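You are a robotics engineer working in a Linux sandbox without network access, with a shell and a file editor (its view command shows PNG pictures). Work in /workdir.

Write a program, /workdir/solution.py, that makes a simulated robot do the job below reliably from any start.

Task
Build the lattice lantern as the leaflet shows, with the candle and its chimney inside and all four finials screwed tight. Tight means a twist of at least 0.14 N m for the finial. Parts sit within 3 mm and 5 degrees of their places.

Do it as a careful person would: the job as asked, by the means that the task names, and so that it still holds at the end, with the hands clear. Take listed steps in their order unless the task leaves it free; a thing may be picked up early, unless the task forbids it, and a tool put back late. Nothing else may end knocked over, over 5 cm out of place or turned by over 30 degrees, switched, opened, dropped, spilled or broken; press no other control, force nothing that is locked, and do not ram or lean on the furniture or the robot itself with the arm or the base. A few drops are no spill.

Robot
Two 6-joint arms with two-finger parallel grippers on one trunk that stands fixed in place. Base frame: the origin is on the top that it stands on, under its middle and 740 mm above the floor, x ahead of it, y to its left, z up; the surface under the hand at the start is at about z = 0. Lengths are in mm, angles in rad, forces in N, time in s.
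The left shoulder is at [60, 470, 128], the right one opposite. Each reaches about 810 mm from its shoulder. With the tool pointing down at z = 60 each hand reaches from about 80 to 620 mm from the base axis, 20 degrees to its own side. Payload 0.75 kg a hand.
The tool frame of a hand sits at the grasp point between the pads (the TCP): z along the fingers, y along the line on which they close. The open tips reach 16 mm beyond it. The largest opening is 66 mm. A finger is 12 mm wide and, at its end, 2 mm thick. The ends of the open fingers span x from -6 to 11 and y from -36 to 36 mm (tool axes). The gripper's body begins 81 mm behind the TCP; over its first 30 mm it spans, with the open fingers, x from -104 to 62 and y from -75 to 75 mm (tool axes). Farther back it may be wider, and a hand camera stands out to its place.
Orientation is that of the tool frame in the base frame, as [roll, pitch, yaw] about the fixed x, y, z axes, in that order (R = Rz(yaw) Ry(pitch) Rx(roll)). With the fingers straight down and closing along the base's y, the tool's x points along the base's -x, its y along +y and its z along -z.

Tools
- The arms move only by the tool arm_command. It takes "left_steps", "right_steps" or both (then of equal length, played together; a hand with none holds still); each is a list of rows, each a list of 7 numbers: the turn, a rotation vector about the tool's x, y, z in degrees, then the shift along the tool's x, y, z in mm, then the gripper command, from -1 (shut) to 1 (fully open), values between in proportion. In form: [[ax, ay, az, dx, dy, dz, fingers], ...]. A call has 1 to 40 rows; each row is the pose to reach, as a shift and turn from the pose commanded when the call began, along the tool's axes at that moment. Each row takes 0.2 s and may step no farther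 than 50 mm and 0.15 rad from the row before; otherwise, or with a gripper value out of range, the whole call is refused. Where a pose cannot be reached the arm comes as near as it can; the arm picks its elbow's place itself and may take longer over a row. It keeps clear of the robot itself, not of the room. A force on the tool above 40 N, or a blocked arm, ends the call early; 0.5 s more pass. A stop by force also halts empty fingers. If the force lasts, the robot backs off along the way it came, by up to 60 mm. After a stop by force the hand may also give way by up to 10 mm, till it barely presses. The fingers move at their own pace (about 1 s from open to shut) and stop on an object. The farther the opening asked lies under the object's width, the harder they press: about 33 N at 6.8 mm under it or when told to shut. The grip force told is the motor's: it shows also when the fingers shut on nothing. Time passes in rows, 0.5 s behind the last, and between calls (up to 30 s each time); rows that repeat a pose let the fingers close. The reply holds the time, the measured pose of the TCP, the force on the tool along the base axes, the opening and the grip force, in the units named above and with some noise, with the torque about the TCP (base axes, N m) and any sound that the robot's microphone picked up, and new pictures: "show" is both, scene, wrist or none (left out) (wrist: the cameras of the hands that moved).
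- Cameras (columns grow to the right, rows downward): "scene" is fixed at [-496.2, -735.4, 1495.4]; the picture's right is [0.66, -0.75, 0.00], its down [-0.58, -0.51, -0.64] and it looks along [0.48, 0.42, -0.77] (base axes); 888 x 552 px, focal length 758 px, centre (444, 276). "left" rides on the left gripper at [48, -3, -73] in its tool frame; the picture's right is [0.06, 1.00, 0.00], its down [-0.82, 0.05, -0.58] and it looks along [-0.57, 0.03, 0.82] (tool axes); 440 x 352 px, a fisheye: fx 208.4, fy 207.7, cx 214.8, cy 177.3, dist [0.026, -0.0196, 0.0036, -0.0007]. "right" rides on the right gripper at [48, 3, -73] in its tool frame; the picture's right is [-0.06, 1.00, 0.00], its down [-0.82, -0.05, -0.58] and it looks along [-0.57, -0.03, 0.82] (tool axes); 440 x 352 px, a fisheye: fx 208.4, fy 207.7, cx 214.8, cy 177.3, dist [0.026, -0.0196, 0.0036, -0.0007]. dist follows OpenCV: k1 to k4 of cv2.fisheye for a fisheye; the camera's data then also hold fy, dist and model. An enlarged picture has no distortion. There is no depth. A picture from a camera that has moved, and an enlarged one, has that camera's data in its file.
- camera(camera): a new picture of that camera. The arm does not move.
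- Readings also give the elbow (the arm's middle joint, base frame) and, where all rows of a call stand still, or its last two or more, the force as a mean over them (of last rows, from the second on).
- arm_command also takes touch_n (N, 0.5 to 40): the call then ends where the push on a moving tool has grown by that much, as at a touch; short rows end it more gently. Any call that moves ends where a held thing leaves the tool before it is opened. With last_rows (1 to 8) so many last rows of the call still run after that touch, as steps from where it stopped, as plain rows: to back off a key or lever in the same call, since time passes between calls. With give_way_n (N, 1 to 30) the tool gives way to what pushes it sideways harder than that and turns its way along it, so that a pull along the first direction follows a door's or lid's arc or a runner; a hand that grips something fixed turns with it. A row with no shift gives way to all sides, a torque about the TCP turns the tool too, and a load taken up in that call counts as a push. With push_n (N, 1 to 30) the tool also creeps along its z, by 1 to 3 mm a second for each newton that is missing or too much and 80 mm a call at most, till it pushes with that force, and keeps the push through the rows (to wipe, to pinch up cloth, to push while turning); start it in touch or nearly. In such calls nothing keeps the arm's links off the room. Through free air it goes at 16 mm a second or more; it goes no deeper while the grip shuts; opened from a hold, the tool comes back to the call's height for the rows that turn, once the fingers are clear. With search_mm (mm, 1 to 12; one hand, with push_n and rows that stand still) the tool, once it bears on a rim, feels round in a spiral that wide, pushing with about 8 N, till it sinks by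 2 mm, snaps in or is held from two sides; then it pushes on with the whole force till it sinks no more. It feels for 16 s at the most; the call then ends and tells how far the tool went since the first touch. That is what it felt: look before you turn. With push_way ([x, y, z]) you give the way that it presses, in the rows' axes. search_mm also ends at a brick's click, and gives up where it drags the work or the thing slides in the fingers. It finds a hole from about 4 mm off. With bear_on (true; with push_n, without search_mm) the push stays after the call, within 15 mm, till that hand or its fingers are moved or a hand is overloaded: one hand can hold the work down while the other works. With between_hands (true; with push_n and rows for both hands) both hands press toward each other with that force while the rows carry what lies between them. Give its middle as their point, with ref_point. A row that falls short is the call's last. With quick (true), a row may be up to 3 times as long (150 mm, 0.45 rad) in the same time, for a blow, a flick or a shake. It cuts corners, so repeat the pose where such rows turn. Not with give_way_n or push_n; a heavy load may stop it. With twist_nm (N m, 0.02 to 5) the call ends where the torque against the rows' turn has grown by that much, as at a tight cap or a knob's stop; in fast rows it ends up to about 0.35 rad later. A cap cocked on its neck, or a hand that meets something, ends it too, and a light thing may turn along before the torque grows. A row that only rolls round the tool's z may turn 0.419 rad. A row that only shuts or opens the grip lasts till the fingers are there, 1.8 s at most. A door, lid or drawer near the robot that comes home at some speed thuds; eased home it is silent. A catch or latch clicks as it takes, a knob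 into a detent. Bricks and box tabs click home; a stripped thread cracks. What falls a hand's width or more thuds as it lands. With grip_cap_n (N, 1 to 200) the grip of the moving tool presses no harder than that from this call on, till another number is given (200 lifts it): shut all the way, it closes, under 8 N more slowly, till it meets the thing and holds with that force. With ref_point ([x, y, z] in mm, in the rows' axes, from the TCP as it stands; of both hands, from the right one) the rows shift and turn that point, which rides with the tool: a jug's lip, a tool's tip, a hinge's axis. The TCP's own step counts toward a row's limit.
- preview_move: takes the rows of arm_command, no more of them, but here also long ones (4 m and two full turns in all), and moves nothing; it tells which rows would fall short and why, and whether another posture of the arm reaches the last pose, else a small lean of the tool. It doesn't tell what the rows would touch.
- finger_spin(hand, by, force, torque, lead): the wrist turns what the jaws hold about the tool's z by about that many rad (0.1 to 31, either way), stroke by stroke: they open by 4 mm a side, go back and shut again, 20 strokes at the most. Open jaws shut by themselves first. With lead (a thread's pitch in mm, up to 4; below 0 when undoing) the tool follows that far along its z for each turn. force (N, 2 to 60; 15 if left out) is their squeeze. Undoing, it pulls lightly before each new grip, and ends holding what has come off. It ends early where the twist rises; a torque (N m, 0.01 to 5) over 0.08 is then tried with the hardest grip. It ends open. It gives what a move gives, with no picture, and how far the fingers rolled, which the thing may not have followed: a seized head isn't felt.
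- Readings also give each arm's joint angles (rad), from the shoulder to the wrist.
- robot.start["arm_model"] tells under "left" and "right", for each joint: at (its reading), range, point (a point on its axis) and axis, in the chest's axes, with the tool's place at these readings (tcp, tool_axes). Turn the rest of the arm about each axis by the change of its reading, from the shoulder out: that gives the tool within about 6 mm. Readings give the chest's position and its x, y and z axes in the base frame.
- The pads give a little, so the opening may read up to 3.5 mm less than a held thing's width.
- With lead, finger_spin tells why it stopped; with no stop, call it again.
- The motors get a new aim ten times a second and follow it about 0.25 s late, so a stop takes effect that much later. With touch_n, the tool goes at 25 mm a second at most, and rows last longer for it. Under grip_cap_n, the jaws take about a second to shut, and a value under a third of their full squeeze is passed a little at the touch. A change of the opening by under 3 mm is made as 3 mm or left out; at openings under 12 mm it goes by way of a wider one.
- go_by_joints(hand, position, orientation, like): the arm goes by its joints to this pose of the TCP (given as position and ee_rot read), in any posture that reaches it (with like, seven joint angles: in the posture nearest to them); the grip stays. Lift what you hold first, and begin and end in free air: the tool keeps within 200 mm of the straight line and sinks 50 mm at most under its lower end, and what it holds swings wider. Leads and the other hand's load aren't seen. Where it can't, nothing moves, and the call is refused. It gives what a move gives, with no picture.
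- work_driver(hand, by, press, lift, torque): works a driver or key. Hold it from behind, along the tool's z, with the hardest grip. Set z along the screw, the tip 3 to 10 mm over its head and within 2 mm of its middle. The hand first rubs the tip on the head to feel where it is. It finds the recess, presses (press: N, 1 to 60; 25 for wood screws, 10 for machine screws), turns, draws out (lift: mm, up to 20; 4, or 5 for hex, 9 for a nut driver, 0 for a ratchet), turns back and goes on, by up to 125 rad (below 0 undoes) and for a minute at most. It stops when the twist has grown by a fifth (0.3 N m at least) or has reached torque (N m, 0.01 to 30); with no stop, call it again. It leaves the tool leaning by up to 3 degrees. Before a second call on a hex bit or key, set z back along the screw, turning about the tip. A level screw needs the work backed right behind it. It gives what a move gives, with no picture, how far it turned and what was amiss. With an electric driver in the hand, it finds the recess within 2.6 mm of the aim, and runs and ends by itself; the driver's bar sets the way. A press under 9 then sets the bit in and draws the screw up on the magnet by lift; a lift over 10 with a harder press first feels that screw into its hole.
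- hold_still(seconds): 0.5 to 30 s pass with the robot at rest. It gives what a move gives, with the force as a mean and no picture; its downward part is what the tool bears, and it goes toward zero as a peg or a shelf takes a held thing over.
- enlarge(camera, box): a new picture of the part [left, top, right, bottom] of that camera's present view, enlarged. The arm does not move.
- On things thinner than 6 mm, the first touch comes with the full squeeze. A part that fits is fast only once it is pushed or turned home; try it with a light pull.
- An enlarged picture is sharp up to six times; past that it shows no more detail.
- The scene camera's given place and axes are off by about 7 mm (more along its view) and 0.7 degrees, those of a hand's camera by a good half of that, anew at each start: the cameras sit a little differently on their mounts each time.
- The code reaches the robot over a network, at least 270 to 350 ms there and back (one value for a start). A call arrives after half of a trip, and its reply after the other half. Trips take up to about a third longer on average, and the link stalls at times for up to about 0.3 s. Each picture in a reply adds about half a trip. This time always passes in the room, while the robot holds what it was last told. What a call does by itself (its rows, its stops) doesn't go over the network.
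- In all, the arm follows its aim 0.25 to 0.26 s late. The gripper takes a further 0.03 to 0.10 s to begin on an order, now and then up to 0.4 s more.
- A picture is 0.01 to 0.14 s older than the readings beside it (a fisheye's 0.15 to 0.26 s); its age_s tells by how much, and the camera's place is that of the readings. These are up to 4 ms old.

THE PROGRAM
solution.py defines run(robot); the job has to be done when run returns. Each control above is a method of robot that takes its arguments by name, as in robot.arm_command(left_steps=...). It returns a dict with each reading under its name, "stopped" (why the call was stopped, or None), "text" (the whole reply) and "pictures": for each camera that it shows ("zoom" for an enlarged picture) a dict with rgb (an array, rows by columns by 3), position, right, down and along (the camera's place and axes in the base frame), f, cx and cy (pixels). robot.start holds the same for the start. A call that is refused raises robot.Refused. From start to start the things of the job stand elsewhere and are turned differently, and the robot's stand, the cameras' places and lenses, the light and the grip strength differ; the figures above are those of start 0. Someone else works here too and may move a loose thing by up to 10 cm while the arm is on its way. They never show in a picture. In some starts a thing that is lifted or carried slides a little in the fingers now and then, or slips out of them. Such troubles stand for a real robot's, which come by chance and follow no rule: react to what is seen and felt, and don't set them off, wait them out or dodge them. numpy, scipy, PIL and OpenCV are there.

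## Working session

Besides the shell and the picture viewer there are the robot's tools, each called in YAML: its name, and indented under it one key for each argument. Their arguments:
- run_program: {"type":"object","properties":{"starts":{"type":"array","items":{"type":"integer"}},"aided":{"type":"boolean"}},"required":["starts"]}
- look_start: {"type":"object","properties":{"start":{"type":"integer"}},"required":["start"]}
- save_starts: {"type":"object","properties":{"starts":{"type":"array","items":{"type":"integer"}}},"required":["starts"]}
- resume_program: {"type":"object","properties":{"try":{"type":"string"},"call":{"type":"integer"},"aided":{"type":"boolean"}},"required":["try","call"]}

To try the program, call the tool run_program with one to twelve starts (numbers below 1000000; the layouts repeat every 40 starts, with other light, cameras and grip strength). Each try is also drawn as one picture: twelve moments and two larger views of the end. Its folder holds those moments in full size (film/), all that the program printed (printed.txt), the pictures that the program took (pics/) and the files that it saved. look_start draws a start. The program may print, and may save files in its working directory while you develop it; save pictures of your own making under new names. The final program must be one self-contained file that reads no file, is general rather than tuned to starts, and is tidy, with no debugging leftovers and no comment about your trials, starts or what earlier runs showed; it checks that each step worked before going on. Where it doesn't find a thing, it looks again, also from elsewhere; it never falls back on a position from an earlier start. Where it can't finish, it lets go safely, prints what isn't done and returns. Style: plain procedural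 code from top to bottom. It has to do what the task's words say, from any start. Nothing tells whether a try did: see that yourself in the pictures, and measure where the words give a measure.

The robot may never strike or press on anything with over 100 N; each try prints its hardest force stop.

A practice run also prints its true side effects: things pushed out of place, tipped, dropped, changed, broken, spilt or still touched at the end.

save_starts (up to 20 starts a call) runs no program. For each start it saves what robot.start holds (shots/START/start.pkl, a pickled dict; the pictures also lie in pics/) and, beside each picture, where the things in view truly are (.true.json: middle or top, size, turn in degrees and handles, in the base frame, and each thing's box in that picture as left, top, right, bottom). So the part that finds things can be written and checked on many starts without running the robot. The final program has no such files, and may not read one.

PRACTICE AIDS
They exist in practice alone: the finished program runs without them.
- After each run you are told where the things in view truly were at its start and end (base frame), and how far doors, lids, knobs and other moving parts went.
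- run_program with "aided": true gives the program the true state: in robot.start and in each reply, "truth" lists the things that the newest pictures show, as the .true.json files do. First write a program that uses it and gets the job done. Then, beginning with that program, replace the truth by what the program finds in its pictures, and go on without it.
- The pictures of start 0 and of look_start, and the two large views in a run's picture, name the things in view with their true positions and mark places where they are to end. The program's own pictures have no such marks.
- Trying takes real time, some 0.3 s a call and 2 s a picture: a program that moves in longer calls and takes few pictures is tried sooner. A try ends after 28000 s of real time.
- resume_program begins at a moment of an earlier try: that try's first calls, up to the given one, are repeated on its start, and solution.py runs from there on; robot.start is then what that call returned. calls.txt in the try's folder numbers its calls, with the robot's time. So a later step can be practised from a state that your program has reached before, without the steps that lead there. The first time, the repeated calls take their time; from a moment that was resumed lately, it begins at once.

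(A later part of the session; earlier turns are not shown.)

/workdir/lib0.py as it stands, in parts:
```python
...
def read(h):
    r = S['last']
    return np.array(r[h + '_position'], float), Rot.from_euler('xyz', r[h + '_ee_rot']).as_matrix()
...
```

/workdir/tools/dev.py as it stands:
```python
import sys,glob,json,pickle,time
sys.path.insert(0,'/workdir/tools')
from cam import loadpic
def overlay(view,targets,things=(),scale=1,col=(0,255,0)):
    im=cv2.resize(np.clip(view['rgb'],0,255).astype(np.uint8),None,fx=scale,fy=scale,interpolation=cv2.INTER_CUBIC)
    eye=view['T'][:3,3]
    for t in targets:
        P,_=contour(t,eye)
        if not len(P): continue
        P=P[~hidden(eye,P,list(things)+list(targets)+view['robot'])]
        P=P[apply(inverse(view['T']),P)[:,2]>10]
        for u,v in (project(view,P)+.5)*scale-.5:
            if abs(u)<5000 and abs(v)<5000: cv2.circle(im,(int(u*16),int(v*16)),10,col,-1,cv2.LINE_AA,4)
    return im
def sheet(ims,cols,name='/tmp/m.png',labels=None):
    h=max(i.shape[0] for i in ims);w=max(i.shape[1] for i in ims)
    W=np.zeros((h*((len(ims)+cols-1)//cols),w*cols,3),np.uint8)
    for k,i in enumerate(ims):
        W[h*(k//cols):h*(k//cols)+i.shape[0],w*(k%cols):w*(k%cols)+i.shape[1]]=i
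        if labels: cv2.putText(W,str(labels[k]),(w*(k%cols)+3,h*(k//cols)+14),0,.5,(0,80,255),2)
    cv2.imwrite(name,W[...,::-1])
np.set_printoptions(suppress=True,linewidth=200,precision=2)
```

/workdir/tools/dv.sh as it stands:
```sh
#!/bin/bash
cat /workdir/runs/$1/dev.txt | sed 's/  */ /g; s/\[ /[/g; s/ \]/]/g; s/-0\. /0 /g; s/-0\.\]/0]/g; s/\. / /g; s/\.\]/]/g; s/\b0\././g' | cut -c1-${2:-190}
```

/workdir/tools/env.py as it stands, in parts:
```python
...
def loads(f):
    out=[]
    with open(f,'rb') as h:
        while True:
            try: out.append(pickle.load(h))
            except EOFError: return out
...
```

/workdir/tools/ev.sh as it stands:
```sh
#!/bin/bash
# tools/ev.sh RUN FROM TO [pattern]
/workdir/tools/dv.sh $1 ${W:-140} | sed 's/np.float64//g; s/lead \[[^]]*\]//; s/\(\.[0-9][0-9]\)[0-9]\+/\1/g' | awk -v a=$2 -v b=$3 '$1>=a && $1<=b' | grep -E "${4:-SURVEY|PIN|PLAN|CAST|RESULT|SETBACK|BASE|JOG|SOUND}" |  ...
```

```bash
cd /workdir; tools/ev.sh 032_start82 95 125 "candle" | cut -c1-120;  tools/ev.sh 032_start82 200 400 "SURVEY|PIN|PLAN|SETB|fit candle|fit wick" | cut -c1-130 | head -30; for r in 81 83 88 89 154 104; do echo == $r; grep -E "PLAN|left the tool|fingers.*\[ ?0|twist" runs/032_start$r/dev.txt | grep -v STOPPED | grep -B2 "left the tool" | cut -c1-80; done
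```

```text
104 PIN candle [349 -418 16] by [-1 -1 0] lean 87 sc .54 s .42
109 PIN candle [342 -425 16] by [-6 -7 0] lean 90 sc .59 s .42
109 PIN candle [343 -425 15] by [-2 15 -15] lean 90 sc .34 s .31
114 PIN candle [343 -425 15] by [0 1 0] lean 90 sc .54 s .42
228 SURVEY [50 -550 570 420]
228 PIN candle [349 -417 16] by [0 -1 0] lean 87 sc .53 s .42
234 PIN candle [343 -425 15] by [-6 -7 -1] lean 90 sc .58 s .45
234 fit wick .27 | r231 .44 r233 .00 s234 .00 | [.5 0 0 0 0 0]
234 fit wick .00 | r231 .00 r233 .00 s234 .00 | [0 0 0 0 0 0]
234 PLAN finial right tilt 60 w 21 drop 0 merit -3 [192 -93 25] lean 101 [428 -471 4]
256 PIN finial [431 -470 15] by [7 2 -3] lean 0 sc .53 s .37
267 SURVEY [301 -580 561 -320]
267 PIN finial [431 -471 16] by [0 -1 1] lean 0 sc .64 s .44
272 PIN finial [431 -471 15] by [0 -1 -1] lean 1 sc .64 s .45
272 PLAN finial left tilt -70 w 21 drop 0 merit -15 [198 68 23] lean 101 [107 184 4]
295 PIN finial [106 184 14] by [-6 -2 -4] lean 0 sc .48 s .56
325 PLAN cup right tilt -10 w 60 drop 0 merit -12 [197 -239 12] lean 0 seat
330 SETBACK the cup is not where it was
335 PIN cup [206 -245 21] by [9 -7 0] lean 0 sc .29 s .05
346 SURVEY [76 -375 336 -115]
346 PIN cup [228 -300 21] by [2 0 0] lean 0 sc .34 s .57
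351 PIN cup [228 -300 21] by [0 0 0] lean 0 sc .36 s .59
351 PLAN cup right tilt -10 w 60 drop 0 merit -14 [228 -300 12] lean 0 seat
387 PLAN candle right tilt 70 w 32 drop 0 merit -19 [344 -395 15] lean 90 seat
391 fit candle .41 | r390 .66 s391 .04 | [.5 1 -.5 -1.1 .1 -.2] [0 -.1 .1 0 0 0]
391 SETBACK the candle is not where it was
396 PIN candle [349 -416 17] by [6 7 2] lean 89 sc .55 s .34
== 81
1093 PLAN finial right tilt 0 w 21 drop 0 merit -16 [111.  62.  -0.] lean 0 seat
1105   fingers right [ 0 33] 19.5 33.1 z 18.8
1106 SETBACK stopped in row 6 (right hand): the held thing left the tool; the co
== 83
292 PLAN post left tilt 45 w 22 drop 10 merit -12 [382. 325.  12.] lean 0 seat
302   fingers left [ 0 33] 21.2 23.3 z 131.8
303 SETBACK stopped in row 7 (left hand): the held thing left the tool; the comm
== 88
310 PLAN post left tilt 45 w 22 drop 10 merit -12 [427. 325.  12.] lean 0 seat
318   fingers left [ 0 33] 21.1 25.0 z 130.8
319 SETBACK stopped in row 7 (left hand): the held thing left the tool; the comm
--
423 PLAN post left tilt 25 w 22 drop 0 merit -6 [427. 216.  12.] lean 0 seat
431   fingers left [ 0 33] 21.1 25.1 z 134.1
432 SETBACK stopped in row 7 (left hand): the held thing left the tool; the comm
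--
1103 PLAN finial left tilt -100 w 21 drop 0 merit -15 [184. 159.  12.] lean 101 
1113   fingers left [ 0 33] 19.5 25.0 z 24.2
1114 SETBACK stopped in row 6 (left hand): the held thing left the tool; the com
1120 PLAN finial left tilt -95 w 30 drop 0 merit -31 [186. 166.  12.] lean 101 [
1130   fingers left [ 0 33] 27.4 25.4 z 19.9
1132 SETBACK stopped in row 22 (left hand): the held thing left the tool; the co
== 89
1025 PLAN finial right tilt 70 w 21 drop 0 merit -7 [ 465. -468.   12.] lean 101
1033   fingers right [ 0 33] 19.6 24.8 z 20.9
1035 SETBACK stopped in row 4 (right hand): the held thing left the tool; the co
== 154
732 PLAN frame right tilt 0 w 30 drop 0 merit -6 [ 405. -223.   12.] lean 0 seat
744   fingers right [ 0 33] 29.0 29.2 z 28.5
746 SETBACK stopped in row 13 (right hand): the held thing left the tool; the co
== 104
1055   twist False 0.047 3 0.05 j 2.74 base [283.9   3.8] -3.1
1060   fingers left [ 0 33] 19.5 22.6 z 184.3
1063 SETBACK stopped in row 23 (left hand): the held thing left the tool; the co
1075 PLAN finial left tilt 0 w 21 drop 0 merit -15 [223.  59. 165.] lean 0 seat
1084   fingers left [ 0 33] 20.5 23.5 z 183.8
1086 SETBACK stopped in row 22 (left hand): the held thing left the tool; the co
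--
1118 PLAN finial right tilt 60 w 21 drop 0 merit -8 [ 385. -445.   13.] lean 102
1131   fingers right [ 0 33] 19.5 23.0 z 21.6
1132 SETBACK stopped in row 6 (right hand): the held thing left the tool; the co
```

```bash
cd /workdir && cat > /tmp/z.py <<'E'
exec(open('tools/env.py').read())
for run,cs in (('032_start104',[*range(1059,1064),*range(1083,1087),*range(1104,1113)]),):
  for r in loads('runs/%s/reads.pkl'%run):
    if r['call'] in cs: print(r['call'],r['clock'],r['left_width'],r['left_grasp_force'],r['left_position'],r['left_ee_rot'],r['left_wrist_torque'],r['left_joint angles'][-1],str(r['stopped'])[:100])
E
python3 /tmp/z.py;  tools/ev.sh 032_start104 1055 1118 "twist|CAST|RESULT|fingers|servo" | cut -c1-130; for f in runs/032_*; do echo -n "${f:14} "; grep -E "twist True|fingers.*\[ ?0" $f/dev.txt | grep -B1 "twist True" | awk '/fingers/{g=$(NF-2)} /twist/{printf "%s:%s/%s/%s(%s) ", g,$4,$5,$6,$NF} END{print ""}'; done
```

```text
1060 2349.1 19.5 22.6 [240.0, 58.6, 183.7] [-3.107, 0.039, -1.522] [0.44, 0.02, 0.07] 2.798 None
1061 2357.9 19.5 23.6 [239.9, 58.4, 183.7] [3.096, 0.023, 2.904] [0.1, -0.03, 0.02] 0.942 None
1062 2366.8 19.5 23.4 [240.4, 58.6, 183.7] [3.131, -0.052, 1.042] [0.12, 0.0, 0.04] -0.92 None
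1063 2374.9 0.0 17.9 [243.0, 59.3, 185.2] [-3.1, -0.04, -0.01] [0.35, 0.21, 0.02] -1.976 stopped in row 23 (left hand): the held thing left the tool; the commanded pose is now the measured 
1083 2422.5 34.9 0.1 [228.0, 59.6, 183.4] [3.088, -0.014, 1.855] [-0.32, -0.25, -0.03] -0.079 None
1084 2424.4 20.5 23.5 [227.8, 59.5, 183.3] [3.089, -0.014, 1.861] [-0.29, -0.12, 0.04] -0.073 None
1085 2425.4 20.5 22.7 [227.7, 59.6, 183.3] [3.089, -0.014, 1.864] [0.05, -0.15, 0.04] -0.07 None
1086 2432.6 0.0 18.0 [231.5, 61.8, 183.8] [3.122, -0.056, 0.899] [0.29, 0.17, 0.01] -1.042 stopped in row 22 (left hand): the held thing left the tool; the commanded pose is now the measured 
1104 2478.5 34.9 0.2 [222.5, 50.5, 184.4] [3.086, 0.01, 2.341] [0.4, 0.06, 0.02] 0.426 None
1105 2479.6 34.9 0.0 [222.6, 49.6, 184.2] [3.088, 0.014, 2.34] [0.37, 0.2, 0.02] 0.426 None
1106 2481.2 20.2 23.2 [222.0, 49.6, 184.2] [3.089, 0.012, 2.335] [-0.06, -0.07, -0.09] 0.421 None
1107 2482.3 20.2 23.3 [221.9, 49.8, 184.2] [3.09, 0.012, 2.332] [-0.46, -0.12, -0.15] 0.417 None
1108 2484.7 19.8 23.6 [221.6, 49.9, 184.3] [3.089, -0.004, 2.093] [0.33, 0.12, -0.01] 0.178 stopped in row 7 (left hand): the torque grew by the amount asked; the commanded pose is now the mea
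1109 2486.2 19.8 22.9 [221.6, 49.9, 184.3] [3.089, -0.002, 2.093] [0.37, 0.21, 0.26] 0.178 None
1110 2487.7 19.8 22.7 [221.7, 49.9, 184.2] [3.089, -0.004, 2.082] [0.35, 0.26, 0.3] 0.168 None
1111 2488.7 19.8 22.5 [221.7, 49.9, 184.2] [3.09, -0.003, 2.084] [0.43, 0.0, -0.02] 0.169 None
1112 2490.4 28.8 0.0 [221.6, 49.5, 184.2] [3.09, -0.002, 2.084] [0.44, 0.02, 0.03] 0.169 None
1055 twist False .04 3 .05 j 2.74 base [283.9 3.8] -3.1
1056 fingers left [34] 33.6 .1 z 183.4
1060 fingers left [0 33] 19.5 22.6 z 184.3
1066 fingers left [29] 29.1 .0 z 186.7
1075 CAST base .13 -> .57 [-6.3 .7 0 0 0 1.3]
1075 RESULT finial False [.3 .2 .1 -.2 .1 .4] .60
1082 servo [-.6 -.7 -1.2] z 175.4
1083 servo [.3 -.3 .3] z 173.9
1084 fingers left [0 33] 20.5 23.5 z 183.8
1089 fingers left [29] 29.1 .2 z 183.8
1098 CAST base .10 -> .57 [.4 -3 0 0 0 1.6]
1098 RESULT finial False [-.1 .4 -.1 0 .3 1.3] .59
1105 servo [-.1 -.1 -.7] z 174.8
1106 fingers left [0 33] 20.2 23.2 z 184.8
1110 twist True .04 3 .28 j -.17 base [271.9 .6] 3.5
1112 fingers left [29] 28.8 .0 z 184.8
1118 RESULT finial True [.3 -.3 .2 -.4 -.3 -4.1] .53
104 23.3:0.047/4/0.30(-1.9) 23.2:0.047/3/0.28(3.5) 23.1:0.047/2/0.24(1.6) 23.4:0.047/4/0.30(-0.4) 
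105 24.6:0.047/4/0.26(0.1) 25.0:0.047/3/0.26(-0.1) 25.1:0.047/3/0.30(-0.5) 25.3:0.047/3/0.25(-0.9) 
109 33.3:0.047/4/0.32(1.6) 33.2:0.047/3/0.29(-1.0) 33.4:0.047/3/0.35(-0.2) 33.1:0.047/3/0.28(-2.5) 
134 26.8:0.047/3/0.28(-0.8) 26.7:0.047/3/0.27(-0.3) 26.8:0.047/4/0.29(-1.4) 26.9:0.047/3/0.26(-4.5) 
154 28.9:0.047/3/0.26(-0.5) 29.0:0.047/3/0.32(-0.6) 29.1:0.047/3/0.25(-0.5) 29.0:0.047/3/0.34(-2.5) 
155 24.8:0.047/3/0.30(1.1) 24.9:0.047/3/0.29(0.0) 24.7:0.047/3/0.25(0.1) 24.3:0.14/3/0.25(-2.5) 
80 33.3:0.047/4/0.27(-2.6) 33.0:0.047/3/0.29(-2.9) 33.0:0.047/3/0.29(-3.6) 33.1:0.047/3/0.27(-7.3) 
81 32.8:0.047/3/0.26(1.4) 33.6:0.047/4/0.24(-0.2) 33.0:0.047/3/0.31(0.0) 32.9:0.047/4/0.25(0.3) 
82 
83 22.9:0.047/3/0.28(1.1) 22.7:0.047/3/0.28(0.7) 23.0:0.047/4/0.26(-0.1) 22.7:0.047/3/0.25(-2.7) 
88 24.9:0.047/3/0.32(4.7) 25.0:0.047/3/0.33(3.4) 24.9:0.047/3/0.26(5.4) 25.0:0.047/3/0.29(2.3) 
89 25.4:0.047/3/0.28(1.4) 25.0:0.14/3/0.25(-3.1) 24.8:0.047/3/0.28(-4.2) 25.1:0.047/3/0.24(-8.5) 
```

```bash
cd /workdir && tools/ev.sh 032_start82 0 104 "CAST|PIN|fit board|fit leaflet|CHECK|SETB" | cut -c1-120 | tail -32; python3 - <<'E'
exec(open('/workdir/tools/env.py').read())
F=loads('/workdir/runs/032_start82/fits.pkl')
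print([(f['call'],[v['camera'][0] for v in f['views']]) for f in F if f['call']<60 and f['views'][0]['camera']=='scene'])
E
```

```text
37 CAST base .68 -> .68 [0 0 0 0 0 0]
39 CAST base .00 -> .71 [.5 -.1 -.2 0 -.1 -.1]
39 CAST base .71 -> .71 [0 0 0 0 0 0]
41 CAST base .00 -> .73 [.1 .4 -.2 .1 0 -.1]
41 CAST base .73 -> .73 [0 0 0 0 0 0]
44 CAST base .46 -> .61 [-1.9 -3 -19.5 2.5 -1.1 -.2]
44 CAST base .61 -> .63 [-2.3 -4.8 .9 -1.7 .8 0]
44 CHECKPOINT get_bearings cpu 14 clock 133.6 MB 164
83 fit board .34 | s45 .34 s46 .27 s47 .40 | [-1.9 0 0 0 0 0]
83 fit board .24 | s45 .23 s46 .13 s47 .66 | [-.4 -16.3 0 0 0 .8]
83 fit board .21 | s45 .12 s46 .13 s47 .17 | [-1.7 12.9 0 0 0 .5]
83 fit board .20 | s45 .26 s46 .27 s47 .22 | [17.2 0 0 0 0 .2]
83 fit board .11 | s45 .03 s46 .12 s47 .31 | [14 -16.2 0 0 0 3.6]
83 fit board .10 | s45 .01 s46 .08 s47 .06 | [14.9 12.6 0 0 0 .7]
83 fit board .19 | s45 .26 s46 .29 s47 .27 | [20.8 -.7 0 0 0 -.7]
83 fit board .14 | s45 .09 s46 .07 s47 .09 | [21.2 -12.1 0 0 0 -2.2]
83 fit board .13 | s45 .04 s46 .02 s47 .05 | [23 6.7 0 0 0 -1.3]
83 fit leaflet .57 | s45 .00 s46 .18 s47 .00 | [9 5 0 0 0 -7]
83 PIN frame [331 -168 21] by [-2 -1 3] lean 1 sc .32 s .65
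89 PIN frame [332 -168 19] by [1 0 -1] lean 0 sc .27 s .63
89 PIN hood [565 -119 27] by [2 15 1] lean 2 sc .17 s .38
94 PIN hood [570 -106 28] by [5 13 1] lean 3 sc .14 s .32
94 PIN hood [430 -376 43] by [-2 0 6] lean 14 sc .16 s .60
99 PIN hood [431 -375 40] by [1 1 -4] lean 15 sc .23 s .62
99 PIN post [375 159 75] by [2 2 0] lean 0 sc .28 s .64
99 PIN post [375 269 75] by [-2 -1 0] lean 0 sc .27 s .64
99 PIN post [376 214 74] by [-2 1 0] lean 0 sc .27 s .59
99 PIN post [375 324 74] by [2 17 0] lean 0 sc .20 s .60
99 PIN post [376 327 74] by [-13 -16 0] lean 0 sc .16 s .48
99 PIN cup [199 -237 22] by [-1 -2 1] lean 1 sc .29 s .39
104 PIN cup [197 -239 21] by [-2 -2 0] lean 0 sc .31 s .70
104 PIN candle [349 -418 16] by [-1 -1 0] lean 87 sc .54 s .42
[(44, ['s', 's', 's']), (44, ['s', 's', 's'])]
```

```bash
cd /workdir && ls && wc -l src/*.py && cat src/a_math.py src/b_shapes.py
```

```text
__pycache__
lib0.py
pics
runs
shots
solution.py
src
src_025
src_026
src_028
src_030
src_032
start0
tools
   68 src/a_math.py
  123 src/b_shapes.py
  180 src/c_vision.py
  289 src/d_arm.py
  169 src/e_look.py
  318 src/f_search.py
  154 src/g_grasp.py
  310 src/h_handle.py
  229 src/i_job.py
 1840 total
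from contextlib import suppress
from functools import partial
from itertools import product

import cv2
import numpy as np
from scipy.optimize import least_squares
from scipy.spatial import ConvexHull
from scipy.spatial.transform import Rotation

UP = np.array([0.0, 0.0, 1.0])
HANDS = ("left", "right")
CAMERAS = ("left", "right", "scene")
SIDE = {"left": 1, "right": -1}
OTHER = {"left": "right", "right": "left"}
CORNERS = ((1, 1), (-1, 1), (-1, -1), (1, -1))


# ---------------------------------------------------------------- poses (4 x 4 matrices, mm and rad)

def unit(v):
    return v / (length(v)[..., None] + 1e-12)


def length(v):
    return np.sqrt(np.einsum("...i,...i", v, v))


def pose(place=(0, 0, 0), axes=None):
    T = np.eye(4)
    T[:3, 3] = place
    if axes is not None:
        T[:3, :3] = axes
    return T


def shift(x=0.0, y=0.0, z=0.0):
    return pose((x, y, z))


def turn(x=0.0, y=0.0, z=0.0):
    return pose(axes=cv2.Rodrigues(np.array([x, y, z], float))[0])


def inverse(T):
    return pose(-T[:3, 3] @ T[:3, :3], T[:3, :3].T)


def apply(T, points):
    return np.asarray(points, float) @ T[:3, :3].T + T[:3, 3]


def nudged(T, step):
    """T shifted by step[:3] and turned about its own origin by step[3:], both along the base axes."""
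    return pose(T[:3, 3] + step[:3], turn(*step[3:])[:3, :3] @ T[:3, :3])


def difference(A, B):
    """The step that nudges B to A."""
    return np.r_[A[:3, 3] - B[:3, 3], Rotation.from_matrix(A[:3, :3] @ B[:3, :3].T).as_rotvec()]


def yaw_of(T):
    return np.arctan2(T[1, 0] - T[0, 1], T[0, 0] + T[1, 1])


def lean_of(T):
    return np.arccos(np.clip(T[2, 2], -1, 1))


# ---------------------------------------------------------------- shapes of the parts and of the robot

def block(x0, x1, y0, y1, z0, z1):
    return [(x, y, z) for x in (x0, x1) for y in (y0, y1) for z in (z0, z1)]


def drum(radius, z0, z1, x=0.0, y=0.0, sides=12):
    angles = np.arange(sides) * 2 * np.pi / sides
    return [(x + radius * np.cos(a), y + radius * np.sin(a), z) for a in angles for z in (z0, z1)]


def square(half, z, x=0.0, y=0.0):
    return [(x + a * half, y + b * half, z) for a, b in CORNERS]


def outline(points):
    return list(zip(points, points[1:] + points[:1]))


def lathe(profile, x=0.0, y=0.0):
    """The cones of a turned shape, from its (radius, height) pairs."""
    return [(x, y, *a, *b) for a, b in zip(profile, profile[1:])]


def along(a, b, spacing):
    count = max(1, round(length(np.subtract(b, a)) / spacing))
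    return np.asarray(a) + np.outer((np.arange(count) + 0.5) / count, np.subtract(b, a))


def solid(corners):
    """A convex solid: its planes, points along its edges and a sphere round it."""
    corners = np.array(corners, float)
    hull = ConvexHull(corners)
    points = [corners]
    for face, triangle in enumerate(hull.simplices):
        for k, neighbour in enumerate(hull.neighbors[face]):
            if face < neighbour and hull.equations[face, :3] @ hull.equations[neighbour, :3] < 0.999:
                a, b = corners[np.delete(triangle, k)]
                points.append(along(a, b, max(6, length(b - a) / 25)))
    middle = (corners.min(0) + corners.max(0)) / 2
    return {"planes": np.unique(hull.equations.round(5), axis=0), "points": np.insert(np.vstack(points), 3, 1, 1),
            "middle": np.r_[middle, 1], "radius": length(corners - middle).max(), "corners": corners}


def shape(solids, lines=(), rings=(), cones=(), spacing=3.0):
    """Solids for hiding and clearance; straight edges, circles (x, y, z, radius) and cones to look for."""
    points, ways = [np.zeros((0, 3))], [np.zeros((0, 3))]
    for a, b in lines:
        points.append(along(a, b, spacing))
        ways.append(np.tile(unit(np.subtract(b, a)), (len(points[-1]), 1)))
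    for x, y, z, radius in rings:
        angles = np.linspace(0, 2 * np.pi, max(12, round(2 * np.pi * radius / spacing)), endpoint=False)
        points.append(np.c_[x + radius * np.cos(angles), y + radius * np.sin(angles), z + 0 * angles])
        ways.append(np.c_[-np.sin(angles), np.cos(angles), 0 * angles])
    return {"solids": [solid(s) for s in solids], "corners": np.vstack(solids), "points": np.vstack(points),
            "ways": np.vstack(ways), "cones": cones, "spacing": spacing}


RODS = [(52.0 * a, 52.0 * b) for a, b in CORNERS]
ROD_TIP = 162.0
FINGER = [(-3.5, 8.5, 0, 1.5, 16), (-8.3, 12, 0.7, 8, 0), (-19, 20, 4.5, 22, -30), (-30, 30, 7, 26, -55),
          (-21, 21, 7, 26, -68)]
FINIAL_TOP = [(4.5, 12.5), (8.5, 19), (5.8, 26), (0.5, 30)]
LEAFLET = [(0, -210, 0), (0, 210, 0), (148.5, 210, 257), (148.5, -210, 257)]
SHAPES = {
    "base": shape([block(-75, 75, -75, 75, 0, 22)] + [drum(2.6, 18, ROD_TIP, x, y, 6) for x, y in RODS],
                  outline(square(74.7, 22)) + [e for x, y in RODS for e in outline(square(11.4, 22, x, y))],
                  [(0, 0, 26, 30.35), (0, 0, 26, 34.7)] + [(x, y, ROD_TIP, 1.6) for x, y in RODS],
                  [c for x, y in RODS for c in lathe([(2.35, 24), (2.35, ROD_TIP - 2)], x, y)]),
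    "lantern": shape([block(-88, 88, -88, 88, 0, 22), block(-83, 83, -83, 83, 0, 185)]),
    "rod": shape([drum(2.6, 110, ROD_TIP, sides=6)], [], [(0, 0, ROD_TIP, 1.6)], lathe([(2.35, 24), (2.35, ROD_TIP - 2)])),
    "cup": shape([drum(30, 0, 10, sides=16), drum(1, 10, 18, sides=4)], [],
                 [(0, 0, 18, 29.5), (0, 0, 18, 26.75), (0, 0, 12, 19), (0, 0, 12, 16.5), (0, 0, 0, 29.7)],
                 lathe([(29.7, 0), (29.7, 18)]), 2),
    "candle": shape([drum(16, 0, 60)], [], [(0, 0, 0, 15.8), (0, 0, 60, 15.8)], lathe([(15.9, 0), (15.9, 60)]), 2),
    "wick": shape([drum(0.5, 60, 68, sides=4)], cones=lathe([(0.8, 61), (0.8, 67.5)]), spacing=0.5),
    "chimney": shape([drum(26, 0, 105, sides=16)], [], [(0, 0, 105, 26), (0, 0, 105, 24), (0, 0, 0, 26)],
                     lathe([(26, 0), (26, 105)]), 2),
    "post": shape([block(a * 3.4, a * 11, b * 3.4, b * 11, 0, 125) for a, b in CORNERS] + [block(-6, 6, -6, 6, 0, 125)],
                  [e for a, b in CORNERS for z in (0, 125) for e in outline(square(3.65, z, a * 7.1, b * 7.1))]
                  + outline(square(2.95, 125))
                  + [((a * x, b * y, 0), (a * x, b * y, 125)) for a, b in CORNERS
                     for x, y in ((10.75, 10.75), (10.75, 3.45), (3.45, 10.75))], spacing=2.5),
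    "panel": shape([block(-45.3, 45.3, -2.5, 2.5, 0, 118)],
                   [e for y in (-2.5, 2.5) for w, z in ((45, 0), (37, 8))
                    for e in outline([(-w, y, z), (w, y, z), (w, y, 118 - z), (-w, y, 118 - z)])]),
    "peg": shape([drum(2.8, 0, 40, sides=6)]),
    "holder": shape([block(-35, 35, a * 3.3, a * 11.3, 0, 16) for a in (-1, 1)]),
    "frame": shape([block(-67, 67, a * 37, a * 67, 0, 12) for a in (-1, 1)]
                   + [block(a * 37, a * 67, -67, 67, 0, 12) for a in (-1, 1)],
                   [e for half in (66.6, 37) for z in (0, 12) for e in outline(square(half, z))],
                   [(x, y, 12, 3.45) for x, y in RODS]),
    "hood": shape([square(40, 6) + square(40, 8) + square(13, 29), drum(11, 29, 48), drum(12.5, 48, 51),
                   block(-35.5, 35.5, -35.5, 35.5, 0, 6)],
                  [e for half, z in ((40, 7.8), (35.3, 0), (13, 28.8)) for e in outline(square(half, z))]
                  + list(zip(square(40, 7.8), square(13, 28.8))),
                  [(0, 0, 50.5, 12.5), (0, 0, 48, 12.5), (0, 0, 29, 11)], lathe([(11, 29), (11, 48)]), 2),
    "finial": shape([drum(11, 0, 10), [p for r, z in FINIAL_TOP for p in drum(r, z, z, sides=8)]], [],
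                    [(0, 0, 0, 10.8), (0, 0, 9.8, 10.8), (0, 0, 0, 2.5)],
                    lathe([(10.8, 0), (10.8, 9.8)]) + lathe(FINIAL_TOP), 1),
    "board": shape([block(-148, 148, -375, 375, 0, 12)], outline([(147 * a, 374 * b, 12) for a, b in CORNERS]), spacing=8),
    "leaflet": shape([LEAFLET + [(148.5, -210, 0), (148.5, 210, 0)]], outline(LEAFLET), spacing=6),
    "room": shape([block(-200, 900, -900, 900, -30, 0), drum(54, 0, 50), drum(24, 50, 700)]
                  + [drum(*tier, 60, y, 8) for y in (-470, 470) for tier in ((104, 0, 22), (62, 22, 82), (45, 82, 160))]),
    "margin": shape([drum(36, 50, 700)]
                    + [drum(*tier, 60, y, 20) for y in (-470, 470) for tier in ((114, 25, 93), (65, 93, 180))]),
    "unknown": shape([block(100, 570, -550, 420, 0, 185),
                      block(490, 700, -345, 170, 0, 0) + block(640, 850, -345, 170, 260, 260)]),
    "upper arm": shape([block(-25, 25, -45, 45, 60, 250), block(-25, 85, -45, 45, 250, 325)]),
    "forearm": shape([block(0, 200, -40, 40, -40, 40), block(200, 320, -35, 35, -25, 25)]),
    "hand": shape([block(-20, 20, -75, 75, -96, -68), block(-36, 36, -22, 22, -130, -80), block(36, 62, -12, 12, -90, -69),
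                   block(-22, 22, -28, 28, -215, -130), block(-106, -36, -22, 22, -135, -95)]),
    "finger+": shape([[p for x0, x1, y0, y1, z in FINGER for p in block(x0, x1, y0, y1, z, z)]]),
    "finger-": shape([[p for x0, x1, y0, y1, z in FINGER for p in block(x0, x1, -y0, -y1, z, z)]]),
    "finger tips": shape([drum(1, -100, -99)],
                         [((x0, a * y0, z0), (x1, a * y1, z1)) for a in (-1, 1) for x0, y0, z0, x1, y1, z1 in
                          ((-1, 32.9, 16, 7.5, 32.9, 16), (-1.4, 33, 15, -5.5, 33.7, 0), (8.5, 35.9, 15, 12, 41, 0))],
                         spacing=1),
}
```

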